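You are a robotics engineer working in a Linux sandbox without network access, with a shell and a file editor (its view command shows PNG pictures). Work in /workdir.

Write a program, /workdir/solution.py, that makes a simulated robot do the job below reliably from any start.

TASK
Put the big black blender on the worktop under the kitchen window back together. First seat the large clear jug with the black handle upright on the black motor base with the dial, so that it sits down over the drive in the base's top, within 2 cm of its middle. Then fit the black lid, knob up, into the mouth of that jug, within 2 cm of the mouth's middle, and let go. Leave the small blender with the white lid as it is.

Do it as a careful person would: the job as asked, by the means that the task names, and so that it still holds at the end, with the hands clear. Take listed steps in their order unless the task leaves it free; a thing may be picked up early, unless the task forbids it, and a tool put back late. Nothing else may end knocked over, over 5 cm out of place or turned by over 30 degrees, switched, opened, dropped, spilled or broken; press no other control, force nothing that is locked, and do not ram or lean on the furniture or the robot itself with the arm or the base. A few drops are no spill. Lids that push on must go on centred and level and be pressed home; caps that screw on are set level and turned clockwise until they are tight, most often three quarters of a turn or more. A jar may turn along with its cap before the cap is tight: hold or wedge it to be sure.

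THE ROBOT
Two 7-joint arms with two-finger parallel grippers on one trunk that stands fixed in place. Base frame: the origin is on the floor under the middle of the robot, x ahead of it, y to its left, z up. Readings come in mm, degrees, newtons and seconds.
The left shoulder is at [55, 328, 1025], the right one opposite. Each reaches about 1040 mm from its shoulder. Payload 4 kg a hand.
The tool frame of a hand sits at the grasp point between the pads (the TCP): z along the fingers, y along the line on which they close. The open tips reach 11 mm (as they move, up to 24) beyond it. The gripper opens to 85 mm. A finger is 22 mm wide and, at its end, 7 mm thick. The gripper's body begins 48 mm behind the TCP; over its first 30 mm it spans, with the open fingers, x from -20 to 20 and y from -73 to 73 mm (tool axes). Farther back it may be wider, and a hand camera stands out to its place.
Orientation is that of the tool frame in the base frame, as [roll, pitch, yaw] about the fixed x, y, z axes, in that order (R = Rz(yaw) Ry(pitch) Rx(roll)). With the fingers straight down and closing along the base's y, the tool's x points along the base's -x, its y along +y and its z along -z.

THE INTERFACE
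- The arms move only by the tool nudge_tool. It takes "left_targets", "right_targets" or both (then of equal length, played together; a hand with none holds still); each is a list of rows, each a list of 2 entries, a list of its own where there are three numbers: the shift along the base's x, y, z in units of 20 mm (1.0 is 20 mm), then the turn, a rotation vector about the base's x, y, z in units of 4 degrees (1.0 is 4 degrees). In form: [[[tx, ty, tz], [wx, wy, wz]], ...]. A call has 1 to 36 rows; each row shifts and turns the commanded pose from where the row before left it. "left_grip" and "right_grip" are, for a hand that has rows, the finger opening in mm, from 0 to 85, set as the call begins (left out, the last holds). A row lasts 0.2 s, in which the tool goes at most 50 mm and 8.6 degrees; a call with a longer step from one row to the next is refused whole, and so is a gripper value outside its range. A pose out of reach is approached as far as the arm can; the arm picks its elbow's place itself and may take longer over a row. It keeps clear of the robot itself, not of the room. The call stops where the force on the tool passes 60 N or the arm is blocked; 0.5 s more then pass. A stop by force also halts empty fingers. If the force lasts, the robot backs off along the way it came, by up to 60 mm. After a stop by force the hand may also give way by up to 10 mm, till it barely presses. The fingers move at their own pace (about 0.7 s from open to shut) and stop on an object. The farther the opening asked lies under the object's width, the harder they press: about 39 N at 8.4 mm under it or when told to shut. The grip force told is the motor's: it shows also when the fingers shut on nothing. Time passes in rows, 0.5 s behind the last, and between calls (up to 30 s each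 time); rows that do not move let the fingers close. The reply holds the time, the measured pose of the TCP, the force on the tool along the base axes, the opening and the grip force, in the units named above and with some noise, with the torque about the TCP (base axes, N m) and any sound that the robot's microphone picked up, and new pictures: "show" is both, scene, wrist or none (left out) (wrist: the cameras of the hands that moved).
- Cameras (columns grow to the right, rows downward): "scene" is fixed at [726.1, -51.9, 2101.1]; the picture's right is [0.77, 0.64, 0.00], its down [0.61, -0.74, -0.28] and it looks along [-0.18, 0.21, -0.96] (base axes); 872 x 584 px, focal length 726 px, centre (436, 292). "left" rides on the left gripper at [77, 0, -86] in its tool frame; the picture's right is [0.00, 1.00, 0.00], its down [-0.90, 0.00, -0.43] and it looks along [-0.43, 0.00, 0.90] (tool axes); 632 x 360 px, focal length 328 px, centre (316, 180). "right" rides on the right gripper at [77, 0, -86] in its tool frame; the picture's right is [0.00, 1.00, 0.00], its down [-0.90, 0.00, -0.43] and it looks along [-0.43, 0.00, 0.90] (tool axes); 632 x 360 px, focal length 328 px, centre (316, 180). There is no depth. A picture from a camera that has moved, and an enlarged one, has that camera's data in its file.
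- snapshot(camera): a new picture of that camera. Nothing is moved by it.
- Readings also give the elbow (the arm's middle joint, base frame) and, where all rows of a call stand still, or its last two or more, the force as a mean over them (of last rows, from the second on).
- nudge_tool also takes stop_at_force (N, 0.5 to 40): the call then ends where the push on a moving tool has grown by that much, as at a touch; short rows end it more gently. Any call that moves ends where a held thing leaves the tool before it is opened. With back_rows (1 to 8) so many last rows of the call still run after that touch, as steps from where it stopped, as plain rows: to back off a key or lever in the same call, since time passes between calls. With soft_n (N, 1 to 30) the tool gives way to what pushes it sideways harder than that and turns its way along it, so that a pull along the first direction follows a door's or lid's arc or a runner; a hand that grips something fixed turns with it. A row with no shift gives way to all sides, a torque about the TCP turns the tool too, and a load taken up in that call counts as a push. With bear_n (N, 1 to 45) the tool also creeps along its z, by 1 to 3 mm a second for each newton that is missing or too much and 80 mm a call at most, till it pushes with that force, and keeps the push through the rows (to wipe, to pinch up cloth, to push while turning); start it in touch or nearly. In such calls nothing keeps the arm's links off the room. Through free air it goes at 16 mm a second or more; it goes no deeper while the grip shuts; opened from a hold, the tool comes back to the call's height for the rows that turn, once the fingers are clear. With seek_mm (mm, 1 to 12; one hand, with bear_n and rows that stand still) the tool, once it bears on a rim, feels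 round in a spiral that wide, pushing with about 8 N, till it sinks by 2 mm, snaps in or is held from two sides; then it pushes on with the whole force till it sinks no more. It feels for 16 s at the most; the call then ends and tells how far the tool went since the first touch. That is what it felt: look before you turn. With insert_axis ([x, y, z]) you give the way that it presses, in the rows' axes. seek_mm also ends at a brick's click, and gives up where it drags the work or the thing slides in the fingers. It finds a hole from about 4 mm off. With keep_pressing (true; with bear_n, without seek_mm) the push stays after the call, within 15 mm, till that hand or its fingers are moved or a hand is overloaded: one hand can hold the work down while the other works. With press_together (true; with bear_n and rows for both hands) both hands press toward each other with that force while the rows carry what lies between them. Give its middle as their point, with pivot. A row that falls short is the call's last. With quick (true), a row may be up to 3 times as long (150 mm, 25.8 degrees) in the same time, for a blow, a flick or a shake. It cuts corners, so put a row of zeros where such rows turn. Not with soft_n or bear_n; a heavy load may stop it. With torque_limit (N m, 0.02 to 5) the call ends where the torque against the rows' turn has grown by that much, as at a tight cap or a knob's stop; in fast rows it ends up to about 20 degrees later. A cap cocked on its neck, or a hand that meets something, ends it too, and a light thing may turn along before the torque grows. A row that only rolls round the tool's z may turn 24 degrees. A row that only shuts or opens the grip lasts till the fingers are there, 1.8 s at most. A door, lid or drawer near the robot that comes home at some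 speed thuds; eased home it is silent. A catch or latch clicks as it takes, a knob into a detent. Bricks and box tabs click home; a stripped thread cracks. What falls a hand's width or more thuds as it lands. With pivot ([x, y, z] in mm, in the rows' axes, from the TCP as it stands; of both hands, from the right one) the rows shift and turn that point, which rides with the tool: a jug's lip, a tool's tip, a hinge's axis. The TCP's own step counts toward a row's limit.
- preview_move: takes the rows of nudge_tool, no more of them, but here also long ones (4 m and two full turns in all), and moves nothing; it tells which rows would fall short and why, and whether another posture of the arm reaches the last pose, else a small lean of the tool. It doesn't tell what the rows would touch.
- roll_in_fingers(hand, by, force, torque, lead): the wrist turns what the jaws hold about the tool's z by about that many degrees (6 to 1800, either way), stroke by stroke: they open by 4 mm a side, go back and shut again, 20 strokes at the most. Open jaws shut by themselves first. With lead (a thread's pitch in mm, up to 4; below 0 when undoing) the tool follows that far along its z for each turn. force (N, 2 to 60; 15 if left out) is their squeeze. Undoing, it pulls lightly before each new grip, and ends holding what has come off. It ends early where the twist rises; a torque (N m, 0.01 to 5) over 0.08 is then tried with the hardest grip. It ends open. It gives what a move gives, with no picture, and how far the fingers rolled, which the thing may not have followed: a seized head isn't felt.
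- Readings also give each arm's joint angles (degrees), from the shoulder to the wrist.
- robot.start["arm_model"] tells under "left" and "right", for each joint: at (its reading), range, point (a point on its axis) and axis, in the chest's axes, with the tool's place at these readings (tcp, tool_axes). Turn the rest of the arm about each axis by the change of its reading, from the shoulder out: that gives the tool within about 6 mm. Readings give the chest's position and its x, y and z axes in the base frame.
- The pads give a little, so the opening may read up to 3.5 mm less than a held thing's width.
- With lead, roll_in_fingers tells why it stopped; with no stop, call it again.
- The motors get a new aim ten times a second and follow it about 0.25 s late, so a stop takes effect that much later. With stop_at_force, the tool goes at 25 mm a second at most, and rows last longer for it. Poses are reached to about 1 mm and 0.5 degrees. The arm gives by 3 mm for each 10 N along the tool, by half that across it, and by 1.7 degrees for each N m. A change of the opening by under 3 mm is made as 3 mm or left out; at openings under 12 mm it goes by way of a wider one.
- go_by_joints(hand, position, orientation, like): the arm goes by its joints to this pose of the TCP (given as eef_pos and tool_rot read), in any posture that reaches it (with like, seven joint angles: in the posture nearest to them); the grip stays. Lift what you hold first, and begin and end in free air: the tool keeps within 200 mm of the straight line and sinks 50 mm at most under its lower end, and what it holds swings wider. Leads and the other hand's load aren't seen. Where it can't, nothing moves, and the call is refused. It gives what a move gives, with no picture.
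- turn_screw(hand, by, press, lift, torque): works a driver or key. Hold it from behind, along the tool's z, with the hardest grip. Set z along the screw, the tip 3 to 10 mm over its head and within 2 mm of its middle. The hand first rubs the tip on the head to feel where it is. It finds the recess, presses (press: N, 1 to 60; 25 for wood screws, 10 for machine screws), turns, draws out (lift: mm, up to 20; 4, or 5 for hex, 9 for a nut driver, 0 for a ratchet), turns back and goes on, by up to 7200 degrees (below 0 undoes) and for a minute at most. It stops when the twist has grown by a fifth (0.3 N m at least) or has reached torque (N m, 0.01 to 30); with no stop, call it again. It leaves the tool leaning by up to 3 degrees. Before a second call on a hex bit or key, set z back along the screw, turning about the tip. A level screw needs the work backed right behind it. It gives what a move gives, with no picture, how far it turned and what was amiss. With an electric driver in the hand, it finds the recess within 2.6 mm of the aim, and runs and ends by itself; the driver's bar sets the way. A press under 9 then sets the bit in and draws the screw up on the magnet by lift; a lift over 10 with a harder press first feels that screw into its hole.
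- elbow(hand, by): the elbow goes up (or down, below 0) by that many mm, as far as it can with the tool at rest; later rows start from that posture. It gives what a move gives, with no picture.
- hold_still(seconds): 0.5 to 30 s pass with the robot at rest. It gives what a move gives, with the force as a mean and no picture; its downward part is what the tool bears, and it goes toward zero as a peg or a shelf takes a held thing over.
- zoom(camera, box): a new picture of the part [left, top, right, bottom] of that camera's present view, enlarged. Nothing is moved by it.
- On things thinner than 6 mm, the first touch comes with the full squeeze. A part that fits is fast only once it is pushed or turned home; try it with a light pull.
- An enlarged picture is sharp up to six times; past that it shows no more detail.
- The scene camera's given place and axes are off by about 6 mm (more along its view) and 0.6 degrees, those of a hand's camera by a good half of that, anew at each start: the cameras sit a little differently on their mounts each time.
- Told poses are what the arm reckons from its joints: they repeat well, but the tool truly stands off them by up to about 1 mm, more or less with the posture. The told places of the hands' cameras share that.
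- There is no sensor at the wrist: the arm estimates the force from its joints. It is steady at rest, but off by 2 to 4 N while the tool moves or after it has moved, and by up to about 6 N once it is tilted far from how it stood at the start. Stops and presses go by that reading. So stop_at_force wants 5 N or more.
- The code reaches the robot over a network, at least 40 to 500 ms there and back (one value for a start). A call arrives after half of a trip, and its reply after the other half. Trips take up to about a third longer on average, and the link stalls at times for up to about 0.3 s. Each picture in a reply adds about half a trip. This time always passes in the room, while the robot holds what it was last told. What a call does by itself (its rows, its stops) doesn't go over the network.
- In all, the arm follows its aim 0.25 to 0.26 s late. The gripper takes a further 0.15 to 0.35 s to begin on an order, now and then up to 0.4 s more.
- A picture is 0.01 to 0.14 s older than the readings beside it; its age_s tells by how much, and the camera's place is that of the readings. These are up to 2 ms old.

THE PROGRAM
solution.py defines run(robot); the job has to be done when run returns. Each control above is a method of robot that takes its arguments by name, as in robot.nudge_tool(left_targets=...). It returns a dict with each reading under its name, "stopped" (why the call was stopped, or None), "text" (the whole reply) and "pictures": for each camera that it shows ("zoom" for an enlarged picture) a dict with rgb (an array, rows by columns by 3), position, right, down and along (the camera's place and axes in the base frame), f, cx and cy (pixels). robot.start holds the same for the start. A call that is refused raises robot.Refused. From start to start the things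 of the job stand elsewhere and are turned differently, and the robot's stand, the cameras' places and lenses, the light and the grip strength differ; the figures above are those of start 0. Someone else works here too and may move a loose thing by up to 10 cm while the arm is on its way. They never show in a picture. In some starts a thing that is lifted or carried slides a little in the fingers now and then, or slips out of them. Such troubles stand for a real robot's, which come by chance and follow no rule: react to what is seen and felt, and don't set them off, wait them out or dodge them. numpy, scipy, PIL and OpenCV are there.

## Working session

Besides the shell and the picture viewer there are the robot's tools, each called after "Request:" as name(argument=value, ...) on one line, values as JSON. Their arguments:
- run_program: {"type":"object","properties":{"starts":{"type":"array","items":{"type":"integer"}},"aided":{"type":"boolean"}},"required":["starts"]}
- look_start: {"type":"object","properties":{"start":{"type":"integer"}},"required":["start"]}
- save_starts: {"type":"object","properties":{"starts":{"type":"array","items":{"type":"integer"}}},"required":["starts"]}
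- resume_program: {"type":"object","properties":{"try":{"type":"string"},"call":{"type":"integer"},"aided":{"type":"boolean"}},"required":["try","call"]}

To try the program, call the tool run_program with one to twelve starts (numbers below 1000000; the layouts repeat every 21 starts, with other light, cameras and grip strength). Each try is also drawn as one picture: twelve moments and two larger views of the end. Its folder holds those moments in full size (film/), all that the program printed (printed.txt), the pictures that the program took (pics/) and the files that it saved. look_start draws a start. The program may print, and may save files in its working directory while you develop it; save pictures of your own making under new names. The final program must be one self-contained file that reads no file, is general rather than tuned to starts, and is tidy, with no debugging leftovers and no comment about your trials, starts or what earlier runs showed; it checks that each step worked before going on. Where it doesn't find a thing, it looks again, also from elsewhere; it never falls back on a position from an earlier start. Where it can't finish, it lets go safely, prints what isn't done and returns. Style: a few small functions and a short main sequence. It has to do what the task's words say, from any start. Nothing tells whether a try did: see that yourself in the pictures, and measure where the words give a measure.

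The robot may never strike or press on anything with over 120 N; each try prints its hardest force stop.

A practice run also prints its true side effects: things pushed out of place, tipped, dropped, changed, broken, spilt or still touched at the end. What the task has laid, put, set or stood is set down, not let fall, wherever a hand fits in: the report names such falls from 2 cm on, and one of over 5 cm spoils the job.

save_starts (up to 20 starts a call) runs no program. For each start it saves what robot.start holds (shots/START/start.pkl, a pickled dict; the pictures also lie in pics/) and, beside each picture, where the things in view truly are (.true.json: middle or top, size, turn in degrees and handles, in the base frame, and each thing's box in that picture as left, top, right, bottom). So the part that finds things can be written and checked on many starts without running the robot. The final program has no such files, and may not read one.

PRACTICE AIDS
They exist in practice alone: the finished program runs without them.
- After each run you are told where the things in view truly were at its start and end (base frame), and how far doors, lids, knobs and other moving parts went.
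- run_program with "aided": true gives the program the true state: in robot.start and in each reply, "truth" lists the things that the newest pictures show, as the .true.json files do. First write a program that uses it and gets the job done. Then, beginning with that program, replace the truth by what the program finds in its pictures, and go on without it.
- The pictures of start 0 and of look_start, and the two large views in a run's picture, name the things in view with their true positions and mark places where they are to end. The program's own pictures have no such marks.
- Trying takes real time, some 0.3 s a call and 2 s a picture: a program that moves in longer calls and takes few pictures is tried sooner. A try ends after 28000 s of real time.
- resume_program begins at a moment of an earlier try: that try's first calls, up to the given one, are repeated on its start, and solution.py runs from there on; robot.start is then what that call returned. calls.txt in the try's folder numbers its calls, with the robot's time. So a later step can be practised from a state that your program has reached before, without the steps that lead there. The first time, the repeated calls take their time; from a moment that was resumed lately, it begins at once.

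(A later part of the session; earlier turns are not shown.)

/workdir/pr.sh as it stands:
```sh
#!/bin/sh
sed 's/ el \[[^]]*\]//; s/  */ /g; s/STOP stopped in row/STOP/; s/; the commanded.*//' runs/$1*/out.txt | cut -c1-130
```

```bash
cd /workdir && ./pr.sh 017
```

```text
 21.0 l pre [ 418. -47. 1140.] q [ 80 34 -3 104 88 95 -36] F [-1.6, 3.1, 2.8] w 40.3
 TRUE blender jug [518.0, 31.0, 1043.0] yaw -89.0 tilt 0 [925.0, 1160.0] [518.0, 58.0, 1152.0]
--- round 0
32.3 lift h 20 slide [-0.2 -1. -0.5] [ 0.5 -0.6 -0.6] w 19.6 34.2 Fz -4.8
35.0 lift h 51 slide [-0.7 0.1 -0.2] [-0. -1. 0.3] w 19.6 34.1 Fz -4.8
38.1 up h 119 slide [-0.6 -0.4 0.4] [ 0.1 -1. -0.4] w 19.6 34.1 Fz -3.7
41.7 side h 120 slide [-0.9 -0.3 0.3] [-7.5 -1.5 -1.6] w 19.6 33.9 Fz -3.0
45.1 side h 120 slide [-0.8 0.3 -0.3] [-7.5 -1.3 -1.6] w 19.6 34.2 Fz -3.9
48.6 down h 25 slide [-0.5 -0.1 -0. ] [-7.8 -1.2 -1.6] w 19.6 33.7 Fz -2.9
 TRUE blender jug [500.0, 29.0, 1043.0] yaw -81.0 tilt 0 [925.0, 1160.0] [495.0, 56.0, 1152.0]
 59.6 l pre [ 414. -62. 1140.] q [ 82 40 -2 91 82 101 -30] F [0.4, 3.1, 2.0] w 40.0
 TRUE blender jug [501.0, 30.0, 1043.0] yaw -80.0 tilt 0 [925.0, 1160.0] [496.0, 57.0, 1152.0]
--- round 1
70.9 lift h 20 slide [-0.3 -0.4 -0.2] [ 0.6 -1.3 0.2] w 19.6 33.9 Fz -3.3
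73.5 lift h 50 slide [-0.1 -0.3 -0.6] [ 0.3 -1. 0.3] w 19.6 34.0 Fz -2.9
76.8 up h 120 slide [-0.8 -1.7 -0.5] [ 0.8 -1.7 -3.1] w 19.6 33.4 Fz -3.2
80.2 side h 119 slide [-0.7 -1.4 -0.7] [-0.8 -1.6 -2.9] w 19.6 33.6 Fz -3.1
83.7 side h 121 slide [-1.1 -0.9 0.3] [-0.9 -1.7 -3.1] w 19.6 34.0 Fz -3.9
87.2 down h 25 slide [-0.8 -0.5 -0.1] [-1.5 -1.7 -2.9] w 19.6 33.8 Fz -2.2
 TRUE blender jug [502.0, 31.0, 1043.0] yaw -78.0 tilt 0 [925.0, 1160.0] [497.0, 58.0, 1152.0]
 98.1 l pre [ 422. -65. 1140.] q [ 80 42 -1 87 81 102 -28] F [-2.6, 3.1, 2.6] w 40.0
 TRUE blender jug [506.0, 33.0, 1043.0] yaw -75.0 tilt 0 [925.0, 1160.0] [499.0, 60.0, 1152.0]
--- round 2
109.3 lift h 20 slide [-0.1 0.4 -0.2] [-0.1 -0.6 0.4] w 19.6 33.6 Fz -5.6
112.0 lift h 50 slide [-0.4 -0.3 0.1] [ 0.2 -1. -0.5] w 19.6 34.6 Fz -6.3
115.1 up h 120 slide [-0.6 -0.2 0.1] [ 0.2 -1.1 0. ] w 19.6 33.9 Fz -3.7
118.6 side h 119 slide [-0.7 -0.4 0.2] [-1.9 -1.4 -0.7] w 19.9 33.7 Fz -2.9
122.1 side h 121 slide [-0.4 0.7 -0.2] [-2.5 -1.4 -0.4] w 19.9 34.0 Fz -3.8
125.6 down h 24 slide [-0.6 -0.9 0.3] [-1.6 -1.6 -1.3] w 19.9 33.9 Fz -4.8
 TRUE blender jug [504.0, 33.0, 1043.0] yaw -69.0 tilt 0 [925.0, 1160.0] [495.0, 59.0, 1152.0]
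137.1 l pre [ 440. -73. 1140.] q [ 81 49 5 73 76 105 -20] F [-2.3, 3.4, 2.1] w 40.0
 TRUE blender jug [506.0, 35.0, 1043.0] yaw -68.0 tilt 0 [925.0, 1160.0] [495.0, 60.0, 1152.0]
--- round 3
148.4 lift h 20 slide [-0. -1.1 -0.4] [ 0.6 -0.4 -0.5] w 19.6 33.7 Fz -4.4
151.1 lift h 50 slide [-0. -1. 0.] [ 0.8 -0.5 -0.2] w 19.6 34.1 Fz -3.9
154.2 up h 120 slide [ 0.2 -1.1 -0.4] [ 0.4 -0.5 -0.5] w 19.6 33.9 Fz -4.0
157.7 side h 120 slide [-0.4 -0.4 -0.1] [-1.5 -1.1 -0.7] w 19.6 33.8 Fz -4.3
161.3 side h 120 slide [-0.4 -1.4 0.3] [-1.3 -1.3 -1.2] w 19.6 33.4 Fz -3.1
164.8 down h 25 slide [ 0. -1.7 0. ] [-1. -1.2 -1.3] w 19.6 33.0 Fz -1.9
 TRUE blender jug [503.0, 33.0, 1043.0] yaw -63.0 tilt 0 [925.0, 1160.0] [491.0, 57.0, 1152.0]
176.3 l pre [ 450. -82. 1141.] q [ 81 54 12 61 72 108 -14] F [-1.9, 4.8, 3.2] w 40.0
 TRUE blender jug [505.0, 35.0, 1043.0] yaw -61.0 tilt 0 [925.0, 1160.0] [492.0, 59.0, 1152.0]
--- round 4
187.5 lift h 18 slide [0.1 0.8 0.1] [-0.5 -1. 0.5] w 19.6 33.5 Fz -4.3
190.2 lift h 53 slide [0.2 1.1 0.1] [-0.6 -0.8 0.5] w 19.6 34.0 Fz -4.0
193.4 up h 121 slide [ 0.1 0.3 -0.1] [ 0.1 -0.9 0.1] w 19.6 34.0 Fz -3.8
196.9 side h 120 slide [ 0.6 1.3 -0.3] [-1.2 -1. 0.6] w 19.6 34.0 Fz -3.8
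200.5 side h 120 slide [0.1 1.3 0.4] [-1.2 -1.1 1.1] w 19.6 33.9 Fz -2.4
204.0 down h 25 slide [0.2 1.3 0.1] [-1.3 -1.1 0.6] w 19.6 34.1 Fz -3.3
 TRUE blender jug [502.0, 34.0, 1043.0] yaw -61.0 tilt 0 [925.0, 1160.0] [488.0, 57.0, 1152.0]
215.4 l pre [ 452. -82. 1140.] q [ 82 56 17 58 68 107 -12] F [-3.1, 3.3, 2.1] w 40.0
 TRUE blender jug [504.0, 35.0, 1043.0] yaw -59.0 tilt 0 [925.0, 1160.0] [489.0, 59.0, 1152.0]
--- round 5
226.8 lift h 18 slide [ 0.8 0.4 -0.7] [-0.3 -0.3 0.4] w 19.6 33.6 Fz -4.9
229.5 lift h 52 slide [ 0.2 0.1 -0.5] [-0.5 -0.8 0.2] w 19.6 33.6 Fz -4.9
232.6 up h 122 slide [ 0.6 0.4 -0.5] [-0.7 -0.8 0.3] w 19.6 33.8 Fz -3.0
236.1 side h 119 slide [-0.1 0.6 -0.4] [-1. -1.1 0.6] w 19.6 34.3 Fz -3.9
239.7 side h 120 slide [ 0.5 0.6 -0.4] [-0.6 -1.2 0.3] w 19.6 33.6 Fz -3.4
243.2 down h 25 slide [ 0.1 0. -0.4] [-0.5 -1. 0.2] w 19.6 33.7 Fz -2.2
 TRUE blender jug [499.0, 34.0, 1043.0] yaw -59.0 tilt 0 [925.0, 1160.0] [485.0, 58.0, 1152.0]
254.3 l pre [ 454. -83. 1140.] q [ 82 57 17 55 67 108 -9] F [-1.3, 2.5, 1.4] w 40.0
 TRUE blender jug [502.0, 38.0, 1043.0] yaw -56.0 tilt 0 [925.0, 1160.0] [487.0, 61.0, 1152.0]
--- round 6
265.6 lift h 18 slide [-0.1 -0.2 0.1] [ 0.4 -0.5 0. ] w 19.6 33.9 Fz -5.2
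268.3 lift h 52 slide [ 0.1 -0.5 -0.4] [ 0.2 -0.4 -0. ] w 19.6 33.9 Fz -5.1
271.4 up h 122 slide [-0.1 -0.1 -0.2] [ 0.3 -0.8 -0.1] w 19.6 34.0 Fz -3.7
275.0 side h 120 slide [ 0.3 -0.9 -0.3] [ 0.3 -0.6 -0.3] w 19.6 34.2 Fz -2.8
278.5 side h 120 slide [ 0.3 -0.4 -0.3] [ 0.1 -0.6 -0.2] w 19.6 33.7 Fz -4.9
282.1 down h 25 slide [ 0.3 -1. 0. ] [ 0.6 -0.7 -0.6] w 19.6 33.6 Fz -3.3
 TRUE blender jug [499.0, 37.0, 1043.0] yaw -57.0 tilt 0 [925.0, 1160.0] [484.0, 60.0, 1152.0]
293.1 l pre [ 459. -82. 1140.] q [ 82 59 20 51 65 109 -7] F [-0.8, 4.1, 2.8] w 40.0
 TRUE blender jug [502.0, 40.0, 1043.0] yaw -54.0 tilt 0 [925.0, 1160.0] [486.0, 63.0, 1152.0]
--- round 7
304.5 lift h 18 slide [ 0. 0.2 -0.1] [ 0.1 -0.3 0.5] w 19.6 33.7 Fz -3.5
307.2 lift h 51 slide [-0.3 0.1 -0.1] [ 0. -0.7 0.3] w 19.6 33.7 Fz -4.4
310.3 up h 120 slide [-0.1 0.1 0.1] [-0.1 -1.1 0.2] w 19.6 33.9 Fz -3.0
313.8 side h 119 slide [-0.1 -0.5 0. ] [-0.3 -1. -0.2] w 19.6 34.1 Fz -5.0
317.3 side h 120 slide [-0.1 -1.3 0.3] [-0.1 -1.2 -1.5] w 19.6 33.6 Fz -2.6
320.8 down h 25 slide [-0.5 -1.1 0.2] [-0.5 -1.4 -1.7] w 19.6 33.8 Fz -4.2
 TRUE blender jug [499.0, 39.0, 1043.0] yaw -54.0 tilt 0 [925.0, 1160.0] [483.0, 61.0, 1152.0]
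```

```bash
cd /workdir && ls && cat aidlib.py && cat aid2.py
```

```text
aid.py
aid2.py
aidlib.py
cat.py
ex1.py
ex10.py
ex11.py
ex2.py
ex3.py
ex4.py
ex5.py
ex6.py
ex7.py
ex8.py
ex9.py
k2.py
kin.py
lib.py
lv.py
mont.py
pics
pr.sh
runs
shots
solution.py
start0
t1.py
tab.py
v
vt.py
import numpy as np, pickle
from scipy.spatial.transform import Rotation as Rot
np.set_printoptions(precision=1,suppress=True,linewidth=200)
inv=np.linalg.inv
import builtins
OUT=open('out.txt','w')
def print(*a): builtins.print(*a,file=OUT,flush=True)
def frame(p=(0,0,0),yaw=0,pitch=0,roll=0):
    T=np.eye(4); T[:3,:3]=Rot.from_euler('xyz',[roll,pitch,yaw],degrees=True).as_matrix(); T[:3,3]=p; return T
def hand_pose(p,az,down,under=False):
    return frame(p,az,down-90,180)@frame(yaw=180*under)
def shifted(T,*d): return frame(d)@T
def yaw_of(T): return np.degrees(np.arctan2(T[1,0],T[0,0]))
LOG=[]
class Arm:
    def __init__(s,robot,hand): s.robot,s.hand,s.r=robot,hand,robot.start
    def __getitem__(s,k): return s.r[f'{s.hand}_{k}']
    @property
    def pose(s): return frame(s['eef_pos'],*s['tool_rot'][::-1])
    def rows(s,rows,grip=None,**kw):
        if grip is not None: kw[s.hand+'_grip']=grip
        for i in range(0,len(rows),36):
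            s.r=s.robot.nudge_tool(**{s.hand+'_targets':rows[i:i+36]},**kw)
            if s.r['stopped']: print('STOP',s.r['stopped']); return False
        for l in s.r['text'].split('\n'):
            if 'reach' in l or 'sound' in l or 'heard' in l: print('!!',l)
        return True
    def go(s,goal,held=np.eye(4),step=35,turn=6,tag='',**kw):
        a=s.pose@held; dp=goal[:3,3]-a[:3,3]; w=Rot.from_matrix(goal[:3,:3]@a[:3,:3].T).as_rotvec()
        n=int(max(1,np.ceil(np.linalg.norm(dp)/step),np.ceil(np.degrees(np.linalg.norm(w))/turn)))
        tcp=[a[:3,3]+dp*k/n+Rot.from_rotvec(w*k/n).apply(s.pose[:3,3]-a[:3,3]) for k in range(n+1)]
        ok=s.rows([[(d/20).tolist(),(np.degrees(w)/n/4).tolist()] for d in np.diff(tcp,axis=0)],**kw)
        e=inv(goal)@s.pose@held
        s.say(tag+' err %.1f %.1f'%(np.linalg.norm(e[:3,3]),np.degrees(Rot.from_matrix(e[:3,:3]).magnitude())))
        return ok
    def say(s,tag): print('%5.1f'%s.r['clock'],s.hand[0],tag,np.round(s['eef_pos']),'q',np.round(s['joint angles']).astype(int),'el',np.round(s['elbow']).astype(int),'F',s['force'],'w',s['grip_width'])
    def grip(s,w,n=5): s.rows([[[0,0,0],[0,0,0]]]*n,grip=w); s.say('grip')
    def swing(s,T,like):
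        s.r=s.robot.go_by_joints(hand=s.hand,position=T[:3,3].tolist(),orientation=Rot.from_matrix(T[:3,:3]).as_euler('xyz',degrees=True).tolist(),like=like); s.say('swing')
    def look(s,tag):
        s.rows([[[0,0,0],[0,0,0]]]*1,show='wrist'); record(tag,s.r,s.hand,s)
def record(tag,r,cam,arm=None):
    import cv2
    c=dict(r['pictures'][cam]); c['png']=cv2.imencode('.png',c.pop('rgb'))[1]
    for t in r['truth']: KNOWN[t['name']]=t
    LOG.append(dict(tag=tag,cam=cam,view=c,truth={t['name']:t for t in r['truth']},known=dict(KNOWN),tool=arm.pose if arm else None,width=arm['grip_width'] if arm else None))
KNOWN={}
def scene(robot,tag): record(tag,robot.snapshot(camera='scene'),'scene')
def true_jug():
    j=KNOWN['blender jug']; m=np.array(KNOWN['jug blender jug mouth']['top']); h=np.array(j['handles'][0]); c=np.array(j['centre'])
    src=np.array([[0,0,227],[108,0,141],[27.5,0,117.5]]); dst=np.array([m,h,c])
    if j['tilt']<=0 : return frame([m[0],m[1],m[2]-227],j['yaw'])
    R,_=Rot.align_vectors(dst-dst.mean(0),src-src.mean(0)); T=np.eye(4); T[:3,:3]=R.as_matrix(); T[:3,3]=dst.mean(0)-R.apply(src.mean(0)); return T
def true_lid():
    l=KNOWN['blender lid']; return frame(np.array(l['centre'])-[0,0,21],l['yaw'])
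def tell(n):
    t=KNOWN[n]; print('   TRUE',n,t['centre'],'yaw',t['yaw'],'tilt',t['tilt'],t['foot_top_z'], KNOWN['jug blender jug mouth']['top'] if 'jug' in n else '')
def reach(T): return np.linalg.norm(T[:3,3]-310*T[:3,2]-[60,330,1025])
def plan_lid(lid,seat):
    best=[]
    for down in (25,30,35,40):
        for az in range(32,66,4):
            for k in range(4):
                pick=(az+yaw_of(lid)-yaw_of(seat)+90*k+180)%360-180
                G=lambda p,a: frame(p,a)@hand_pose([-8,0,42+(down-25)*.25],0,down)
                a,b=G(lid[:3,3],pick),G(seat[:3,3]+[0,0,240],az)
                wrist=a[:3,3]-310*a[:3,2]
                m=min(722-reach(b),(reach(a)-255)/2,seat[0,3]-230-wrist[0],95-abs(pick),40)
                best.append((m-abs(pick-az)/20-abs(az-42)/5,down,az,pick,a,b))
    return max(best,key=lambda b:b[0])
def run(robot):
    try: job(robot)
    finally: pickle.dump(LOG,open('log.pkl','wb'))
def run(robot):
    try: job(robot)
    finally: pickle.dump(LOG,open('log.pkl','wb'))
CAM=frame([77,0,-86])
def eye(p,az,down): return hand_pose(p,az,down)@inv(CAM)
def both(robot,tag,L,R):
    r=robot.nudge_tool(left_targets=[[[0,0,0],[0,0,0]]],right_targets=[[[0,0,0],[0,0,0]]],show='wrist'); L.r=R.r=r
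    record(tag,r,'left',L); record(tag,r,'right',R)
def zoom(robot,A,tag,box): 
    r=robot.zoom(camera=A.hand,box=box); c=dict(r['pictures']['zoom']); import cv2
    c['png']=cv2.imencode('.png',c.pop('rgb'))[1]; LOG.append(dict(LOG[-1],tag=tag,cam=A.hand,view=c,tool=A.pose))
def plan_lid(lid,seat):
    best=[]
    for down in (20,25,30,35,40):
        for az in range(32,60,4):
            for k in range(4):
                pick=(az+yaw_of(lid)-yaw_of(seat)+90*k+180)%360-180
                G=lambda p,a: frame(p,a)@hand_pose([-4,0,38+(down-20)*.15],0,down)
                a,b=G(lid[:3,3],pick),G(seat[:3,3]+[0,0,240],az)
                m=min(722-reach(b),(reach(a)-262)/2,70-pick,pick+60,30)
                best.append((m-abs(pick-az)/20-abs(az-40)/5-abs(down-30)/5,down,az,pick,a,b))
    return max(best,key=lambda b:b[0])
def inhand(L,T): 
    h=inv(L.pose)@T; print('   HELD',h[:3,3],Rot.from_matrix((inv(REF[0])@h)[:3,:3]).as_euler('xyz',degrees=True),(inv(REF[0])@h)[:3,3]); return h
REF=[np.eye(4)]
PARK=hand_pose([280,-330,1280],20,25)
def job(robot):
    L,R=Arm(robot,'left'),Arm(robot,'right')
    for c in ('scene','left','right'): record('start',robot.start,c)
    for A in (L,R):
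        T=A.pose; T[0,3]=270; T[2,3]=1200; A.go(T)
    scene(robot,'survey')
    L.swing(hand_pose([330,330,1330],0,30),[0,-20,0,110,0,40,0])
    R.swing(hand_pose([300,-120,1250],35,25),[0,0,0,100,0,50,0]); both(robot,'top',L,R)
    base=frame(KNOWN['jug blender base']['top']); lane=base[0,3]-265
    R.go(PARK)
    for k in range(4):
        jug=true_jug(); tell('blender jug')
        skew=np.clip((jug[1,3]-base[1,3]+260)/6,0,18)
        G=hand_pose([10,-66.5,222],skew,35)
        L.go(shifted(jug@G,-40,60,130),grip=50,tag='far'); L.look('jugfar')
        if np.linalg.norm(true_jug()[:3,3]-jug[:3,3])>4: print('MOVED'); continue
        L.go(shifted(jug@G,0,0,50),tag='pre'); L.look('jugpre')
        if np.linalg.norm(true_jug()[:3,3]-jug[:3,3])>4: print('MOVED PRE'); continue
        L.go(jug@G,step=8,stop_at_force=6,tag='at'); L.look('jugat')
        if np.linalg.norm(true_jug()[:3,3]-jug[:3,3])>4: print('MOVED LATE'); L.go(shifted(L.pose,0,0,60)); continue
        L.grip(0); L.look('jugshut'); held=REF[0]=inv(L.pose)@true_jug(); tell('blender jug')
        L.go(shifted(L.pose,0,0,20),step=7,tag='lift'); L.look('juglifted'); tell('blender jug')
        if L['grip_width']<1.5: print('LOST'); L.grip(50); L.go(shifted(L.pose,0,0,60)); scene(robot,'lost'); continue
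        held=inhand(L,true_jug()); ok=True
        y=base[1,3]-30
        for tag,goal in [('up',frame([min(lane,jug[0,3]),jug[1,3],1050],-60)),('lane',frame([lane,y,1118],0)),('high',frame([base[0,3],y,1118],0))]:
            L.go(goal,held,step=25,turn=5,tag=tag); L.look('jug'+tag); tell('blender jug')
            if L['grip_width']<1.5: print('LOST CARRY'); scene(robot,'lost'); ok=False; break
            held=inhand(L,true_jug())
        if ok: break
        return
    R.go(hand_pose([330,50,1200],45,15),grip=0)
    R.go(eye(base[:3,3]+[-250,-60,65],40,0),tag='observe'); both(robot,'high',L,R)
    L.go(frame(base[:3,3]+[0,-30,15]),inhand(L,true_jug()),step=8)
    L.go(frame(base[:3,3]+[0,0,15]),held,step=10,tag='hover'); both(robot,'hover',L,R); zoom(robot,R,'hoverzoom',[20,0,336,180]); held=inhand(L,true_jug())
    L.go(frame(base[:3,3]+[0,0,12]),held,step=5)
    L.go(shifted(L.pose,0,0,-22),step=3,stop_at_force=6,tag='down'); both(robot,'down',L,R); tell('blender jug')
    L.grip(40); L.go(shifted(L.pose,0,0,45),step=10); both(robot,'free',L,R); tell('blender jug')
    R.go(hand_pose([330,50,1200],45,15)); R.go(PARK)
    seat=true_jug()
    L.go(hand_pose(seat[:3,3]+[-130,-66,275],10,25)); L.look('seat1')
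    L.go(hand_pose(seat[:3,3]+[-130,-110,275],40,25)); L.look('seat2')
    L.go(hand_pose([lane-20,base[1,3]-60,1280],20,35)); L.look('top2')
    for k in range(3):
        lid=true_lid(); m,down,az,pick,a,b=plan_lid(lid,seat); print('plan',m,down,az,pick,reach(a),reach(b)); tell('blender lid')
        L.go(shifted(a,0,0,200),tag='over',grip=60)
        L.go(shifted(a@frame([0,0,-30]),0,0,70),tag='pre'); L.look('lidpre')
        if np.linalg.norm(true_lid()[:3,3]-lid[:3,3])>4: print('MOVED'); continue
        L.go(shifted(a,0,0,25),step=20)
        L.go(a,step=6,stop_at_force=6,tag='at'); L.look('lidat')
        if np.linalg.norm(true_lid()[:3,3]-lid[:3,3])>4: print('MOVED LATE'); continue
        L.grip(0); held=inv(L.pose)@true_lid()
        L.go(shifted(L.pose,0,0,30),step=10); L.look('lidlifted'); tell('blender lid')
        if L['grip_width']>10: break
        print('LOST'); scene(robot,'lost')
    goal=b@held; goal=frame(seat[:3,3]+[0,0,227],yaw_of(goal))
    L.go(shifted(L.pose,0,0,200),step=25,tag='up')
    L.go(shifted(goal,-250,-45,25),held,step=25,tag='high'); L.look('lidhigh'); tell('blender lid')
    if L['grip_width']<10: print('LOST CARRY'); scene(robot,'lost'); return
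    L.go(shifted(goal,-130,-40,25),held,step=20); L.look('lidfront')
    L.go(shifted(goal,0,-36,25),held,step=20,tag='above'); L.look('lidabove'); tell('blender lid')
    insert(robot,L,goal,held)
def insert(robot,L,goal,held,off=(0,0,0)):
    lean=lambda *d: frame(goal[:3,3]+d+[off[0],off[1],0],roll=-5)@frame(yaw=yaw_of(goal)+off[2])
    L.go(lean(0,-34,11),held,step=4,turn=1); L.look('lidlow'); tell('blender lid')
    L.go(lean(0,0,9),held,step=4,turn=1); L.look('lidmid'); tell('blender lid'); tell('blender jug')
    L.go(shifted(goal,off[0],off[1],3)@frame(yaw=off[2]),held,step=2,turn=1)
    L.go(shifted(L.pose,0,0,-12),step=2,stop_at_force=7,tag='press'); L.look('lidseated'); tell('blender lid')
    L.grip(48); L.go(L.pose@frame([0,0,-60]),step=15); L.look('lidfree'); L.go(shifted(L.pose,-80,-60,0)); L.look('lidback'); tell('blender lid'); tell('blender jug')
    scene(robot,'end')
```

```bash
cd /workdir && cat ex11.py && cat lv.py vt.py lib.py && cat pr.sh && ls runs && cat kin.py k2.py
```

```text
def run(robot):
    try: job(robot)
    finally: pickle.dump(LOG,open('log.pkl','wb'))
def job(robot):
    L=Arm(robot,'left'); record('start',robot.start,'scene'); say=L.say; L.say=lambda t:None
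    T=L.pose; T[0,3]=270; T[2,3]=1200; L.go(T)
    L.swing(hand_pose([330,330,1330],0,30),[0,-20,0,110,0,40,0]); L.look('top')
    def note(tag):
        L.look(tag); J=true_jug(); h=inv(ref)@inv(L.pose)@J; m=(h@[84,0,215,1])[:3]-[84,0,215]
        print('%.1f'%L.r['clock'],tag,'h %.0f'%(L.pose[2,3]-P[2,3]),'slide',m,Rot.from_matrix(h[:3,:3]).as_euler('xyz',degrees=True),'w',L['grip_width'],L['gripper_force'],'Fz',L['force'][2]); return KNOWN['blender jug']['tilt']
    G=hand_pose([84,-1,215.5],102,0)@frame(yaw=102)
    for rnd in range(8):
        jug=true_jug()
        if KNOWN['blender jug']['tilt']>3 or abs(jug[2,3]-925)>4: print('astray'); return
        if rnd==0: L.go(shifted(jug@G@frame([0,0,-110]),0,0,120),grip=40)
        L.go(jug@G@frame([0,0,-100]),grip=40); L.look('p'); jug=true_jug(); say('pre')
        L.go(jug@G@frame([0,0,-45])); L.go(jug@G,step=8,stop_at_force=6); L.look('at'); tell('blender jug'); L.grip(0); L.look('s'); ref=inv(L.pose)@true_jug(); P=L.pose; print('--- round',rnd)
        for tag,y,z in [('lift',0,20),('lift',0,50),('up',0,120),('side',100,120),('side',0,120),('down',0,25)]:
            ok=L.go(shifted(P,0,y,z),step=15); t=note(tag)
            if L['grip_width']<10: break
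        L.go(shifted(L.pose,0,0,P[2,3]-L.pose[2,3]),step=5); L.grip(40); L.go(L.pose@frame([0,0,-100]),step=15); L.look('e'); scene(robot,'e'); tell('blender jug')
import sys,pickle,cv2,numpy as np
def loadlog(d):
    import glob
    f=glob.glob(f'runs/{d}*/log.pkl')[0]
    L=pickle.load(open(f,'rb'))
    for e in L:
        e['view']['rgb']=cv2.imdecode(e['view'].pop('png'),1)
    return L
def sheet(ims,out,cols=3,size=(632,360)):
    o=[]
    for name,i in ims:
        c=np.zeros((size[1],size[0],3),np.uint8); s=min(size[1]/i.shape[0],size[0]/i.shape[1]); i=cv2.resize(i,None,fx=s,fy=s,interpolation=cv2.INTER_AREA if s<1 else cv2.INTER_CUBIC)[:size[1],:size[0]]
        c[:i.shape[0],:i.shape[1]]=i[:,:,::-1]; cv2.putText(c,name,(5,15),0,0.5,(0,255,0),1); o.append(c)
    while len(o)%cols:o.append(o[0]*0)
    cv2.imwrite(out,np.vstack([np.hstack(o[i:i+cols]) for i in range(0,len(o),cols)]))
if __name__=='__main__':
    tags=sys.argv[2].split(',')
    ims=[]
    for d in sys.argv[1].split(','):
        ims+=[(d+' '+e['tag'],e['view']['rgb']) for e in loadlog(d) if e['tag'] in tags or tags==['all']]
    sheet(ims[:int(sys.argv[3]) if len(sys.argv)>3 else 15],'v/a.png')
import json,cv2,numpy as np
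from lib import project
def load(path):
    c=json.load(open(path+'.json')); c={k:(np.array(v) if isinstance(v,list) else v) for k,v in c.items()}
    c['rgb']=cv2.imread(path+'.png')[:,:,::-1].copy(); return c
def rect(c,O,U,V,half=(100,100),res=0.25,grid=10,gamma=0.6):
    a=np.arange(-half[0],half[0],res); b=np.arange(-half[1],half[1],res)
    A,B=np.meshgrid(a,b); P=np.array(O,float)+A[...,None]*np.array(U)+B[...,None]*np.array(V)
    uv=project(c,P).astype(np.float32)-0.5
    im=cv2.remap(c['rgb'],uv[...,0],uv[...,1],cv2.INTER_CUBIC)[:,:,::-1]
    im=(255*(im/255.)**gamma).astype(np.uint8).copy()
    if grid:
        for x in range(-int(half[0]//grid)*grid,int(half[0]),grid):
            for y in range(-int(half[1]//grid)*grid,int(half[1]),grid):
                cv2.circle(im,(int((x+half[0])/res),int((y+half[1])/res)),2 if (x%50==0 and y%50==0) else 1,(0,0,255) if (x%50==0 or y%50==0) else (0,255,0),-1)
    return im
def ray(c,u,v):
    d=c['along']+c['right']*(u-c['cx'])/c['f']+c['down']*(v-c['cy'])/c['f']; return d/np.linalg.norm(d)
def onz(c,u,v,z):
    d=ray(c,u,v); return c['position']+d*(z-c['position'][2])/d[2]
def tri(obs):
    A=np.zeros((3,3));b=np.zeros(3)
    for c,u,v in obs:
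        d=ray(c,u,v);M=np.eye(3)-np.outer(d,d);A+=M;b+=M@c['position']
    P=np.linalg.solve(A,b)
    return P,[np.round(project(c,P)-[u,v],1).tolist() for c,u,v in obs]
import pickle
def shot(s):
    T={}
    for c in ['scene','left','right']:
        for t in json.load(open(f'shots/{s}/pics/000_{c}.true.json'))['things']:
            T.setdefault(t['name'],t)
    return pickle.load(open(f'shots/{s}/start.pkl','rb')),T
import numpy as np, cv2, pickle
from scipy.spatial.transform import Rotation as Rot

def pose(r, hand):
    return np.array(r[hand+'_eef_pos'],float), Rot.from_euler('xyz', r[hand+'_tool_rot'], degrees=True).as_matrix()

def tool(az, down, roll=0.0):
    """fingers point along azimuth az, `down` degrees below level; camera on top (roll 0) or underneath (roll 180)."""
    a, d = np.radians([az, down])
    z = np.array([np.cos(a)*np.cos(d), np.sin(a)*np.cos(d), -np.sin(d)])
    y = np.array([np.sin(a), -np.cos(a), 0.0])
    R = np.column_stack([np.cross(y, z), y, z])
    return R @ Rot.from_euler('z', roll, degrees=True).as_matrix()

class Arm:
    def __init__(s, robot, hand):
        s.robot, s.hand, s.r = robot, hand, robot.start
        s.p, s.R = pose(s.r, hand)
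    def rows(s, p, R, step=40, turn=7):
        dp = np.array(p,float)-s.p; w = Rot.from_matrix(R@s.R.T).as_rotvec(degrees=True)
        n = int(max(1, np.ceil(np.linalg.norm(dp)/step), np.ceil(np.linalg.norm(w)/turn)))
        return [[(dp/n/20).tolist(), (w/n/4).tolist()]]*n
    def go(s, p, R=None, step=40, turn=7, grip=None, **kw):
        R = s.R if R is None else R
        rows = s.rows(p,R,step,turn)
        if grip is not None: kw[s.hand+'_grip']=grip
        for i in range(0,len(rows),36):
            s.r = s.robot.nudge_tool(**{s.hand+'_targets': rows[i:i+36]}, **kw)
            if s.r['stopped']: print('STOP', s.r['stopped']); break
        s.p, s.R = pose(s.r, s.hand)
        e=np.linalg.norm(s.p-p); a=np.degrees(Rot.from_matrix(R@s.R.T).magnitude())
        print(s.hand,'at',s.p,'err %.1f %.1f'%(e,a),s.r[s.hand+'_joint angles'],'F',s.r[s.hand+'_force'],'T',s.r[s.hand+'_wrist_torque'],'w',s.r[s.hand+'_grip_width'])
        return s.r
    def joints(s,p,R,like=None):
        kw={} if like is None else {'like':list(map(float,like))}
        s.r=s.robot.go_by_joints(hand=s.hand,position=list(map(float,p)),orientation=Rot.from_matrix(R).as_euler('xyz',degrees=True).tolist(),**kw)
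        s.p, s.R = pose(s.r, s.hand)
        print(s.hand,'J at',s.p,s.r[s.hand+'_joint angles'],s.r['stopped'])
        return s.r

def project(c, P):
    d = np.asarray(P,float)-c['position']
    z = d@np.array(c['along'])
    return np.stack([c['cx']+c['f']*(d@np.array(c['right']))/z, c['cy']+c['f']*(d@np.array(c['down']))/z],-1)

def zoom_at(robot, cam, c, P, half):
    u,v = project(c,P); h,w=c['rgb'].shape[:2]
    box=[int(max(0,u-half*1.3)),int(max(0,v-half)),int(min(w,u+half*1.3)),int(min(h,v+half))]
    return robot.zoom(camera=cam, box=box)

def truth(r):
    return {t['name']:t for t in r['truth']}
def tell(robot, names=('blender jug','jug blender jug mouth')):
    T=truth(robot.snapshot(camera='scene'))
    for n in names:
        if n in T: print('   TRUE',n,{k:v for k,v in T[n].items() if k in('centre','top','yaw','tilt','foot_top_z','handles')})
    return T
def still(A,n=4,grip=None,**kw):
    if grip is not None: kw[A.hand+'_grip']=grip
    A.r=A.robot.nudge_tool(**{A.hand+'_targets':[[[0,0,0],[0,0,0]]]*n},**kw); A.p,A.R=pose(A.r,A.hand); r=A.r
    print(A.hand,'still',A.p,r[A.hand+'_tool_rot'],'F',r[A.hand+'_force'],'T',r[A.hand+'_wrist_torque'],'w',r[A.hand+'_grip_width'],r[A.hand+'_gripper_force'],'elbow',r[A.hand+'_elbow'])
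    return r
#!/bin/sh
sed 's/ el \[[^]]*\]//; s/  */ /g; s/STOP stopped in row/STOP/; s/; the commanded.*//' runs/$1*/out.txt | cut -c1-130
003_start0
004_start21
005_start0
006_start0
007_start0
008_start0
009_start0
010_start0
011_start0
012_start0
013_start3
014_start11
014_start19
014_start2
014_start5
015_start11
016_start0
016_start11
017_start11
import numpy as np, pickle
from scipy.spatial.transform import Rotation as Rot
from lib import tool
def rotm(a,t):
    K=np.array([[0,-a[2],a[1]],[a[2],0,-a[0]],[-a[1],a[0],0]])
    return np.eye(3)+np.sin(t)*K+(1-np.cos(t))*K@K
class Kin:
    def __init__(s,start,hand):
        m=start['arm_model'][hand]; c=np.array(start['chest position'])
        s.q0=np.array(m['at']); s.lim=np.array(m['range']); s.P=np.array(m['point'])+c
        s.A=np.array(m['axis']); s.A/=np.linalg.norm(s.A,axis=1)[:,None]
        s.tcp=np.array(m['tcp'])+c; s.R0=Rot.from_matrix(np.array(m['tool_axes']).T).as_matrix()
    def fk(s,q):
        R=np.eye(3); t=np.zeros(3); P=[];A=[]
        for i in range(7):
            P.append(R@s.P[i]+t); A.append(R@s.A[i])
            Ri=rotm(s.A[i],np.radians(q[i]-s.q0[i]))
            t=t+R@(s.P[i]-Ri@s.P[i]); R=R@Ri
        return R@s.tcp+t, R@s.R0, np.array(P), np.array(A)
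    def ik(s,p,R,q,it=60,margin=3):
        q=np.array(q,float)
        for k in range(it):
            pp,RR,P,A=s.fk(q)
            e=np.r_[(p-pp)/300,Rot.from_matrix(R@RR.T).as_rotvec()]
            n=np.linalg.norm(e)
            if n<1e-3: return q,True
            J=np.vstack([np.cross(A,pp-P).T/300,A.T])
            e*=min(1,0.4/n)
            w=np.ones(7)
            for _ in range(3):
                Jw=J*w
                dq=np.degrees(Jw.T@np.linalg.solve(Jw@Jw.T+1e-3*np.eye(6),e))
                bad=((q+dq<s.lim[:,0]+margin)&(dq<0))|((q+dq>s.lim[:,1]-margin)&(dq>0))
                if not bad.any(): break
                w[bad]=0
            q=np.clip(q+dq,s.lim[:,0]+margin,s.lim[:,1]-margin)
        return q,False
    def any(s,p,R,n=12,rng=np.random.default_rng(0)):
        out=[]
        for k in range(n):
            q,ok=s.ik(np.array(p,float),R,s.q0 if k==0 else rng.uniform(s.lim[:,0],s.lim[:,1]))
            if ok: out.append(q)
        return out
if __name__=='__main__':
    st=pickle.load(open('shots/0/start.pkl','rb'))
    K=Kin(st,'left')
    print(K.fk([-134.3, 11.7, -129.3, 110.7, 7.0, 47.8, -175.8])[:2])
    print(K.fk([0]*7))
    K=Kin(st,'right')
    print(K.fk([0]*7))
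from kin import *
np.set_printoptions(precision=0,suppress=True,linewidth=200)
st=pickle.load(open('shots/0/start.pkl','rb'))
def sweep(K,p,R,seed):
    """walk the self-motion; return list of q"""
    lim=K.lim.copy(); K.lim=np.array([[-999,999]]*7)
    q,ok=K.ik(np.array(p,float),R,seed,it=200); out=[]
    if ok:
      for sg in (1,-1):
        qq=q.copy(); prev=None; o=[]
        for i in range(9):
            pp,RR,P,A=K.fk(qq); J=np.vstack([np.cross(A,pp-P).T/300,A.T]); n=np.linalg.svd(J)[2][-1]
            e0=P[3]; ax=P[5]-P[1]; ax/=np.linalg.norm(ax); tang=np.cross(ax,e0-P[1]); r=np.linalg.norm(tang)
            v=sum(np.cross(A[j],e0-P[j])*n[j] for j in range(3)); rate=v@tang/r/r
            tot=0
            while tot<10:
                pp,RR,P,A=K.fk(qq); J=np.vstack([np.cross(A,pp-P).T/300,A.T]); n=np.linalg.svd(J)[2][-1]
                tang=np.cross(ax,P[3]-P[1]); v=sum(np.cross(A[j],P[3]-P[j])*n[j] for j in range(3)); rate=v@tang/r/r
                stp=min(3,(10.001-tot)/max(abs(rate),1e-3)); qq,_=K.ik(np.array(p,float),R,qq+sg*np.sign(rate)*n*stp); tot+=abs(rate)*stp
            o.append(qq.copy())
        out=o[::-1]+[q]+out if sg==-1 else o
    K.lim=lim
    return out
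if __name__=='__main__':
  K=Kin(st,'left')
  for name,p,R in [('pick far right',[438,-78,1065],tool(0,45,180)),('pick near',[328,298,1065],tool(0,45,180)),('pick 19',[460,324,1065],tool(0,45,180)),('place 830',[722,425,1230],tool(0,45,180)),('place 680',[572,425,1230],tool(0,45,180)),('place 730/525',[622,525,1230],tool(0,45,180))]:
    print(name)
    for q in sweep(K,p,R,[0,0,0,90,0,45,180])[2:-2:2]: print('  ',q,K.fk(q)[2][3])
```

```bash
cd /workdir && python3 lv.py 017 top,p,at,s,up,e 9
```

```text
(no output)
```

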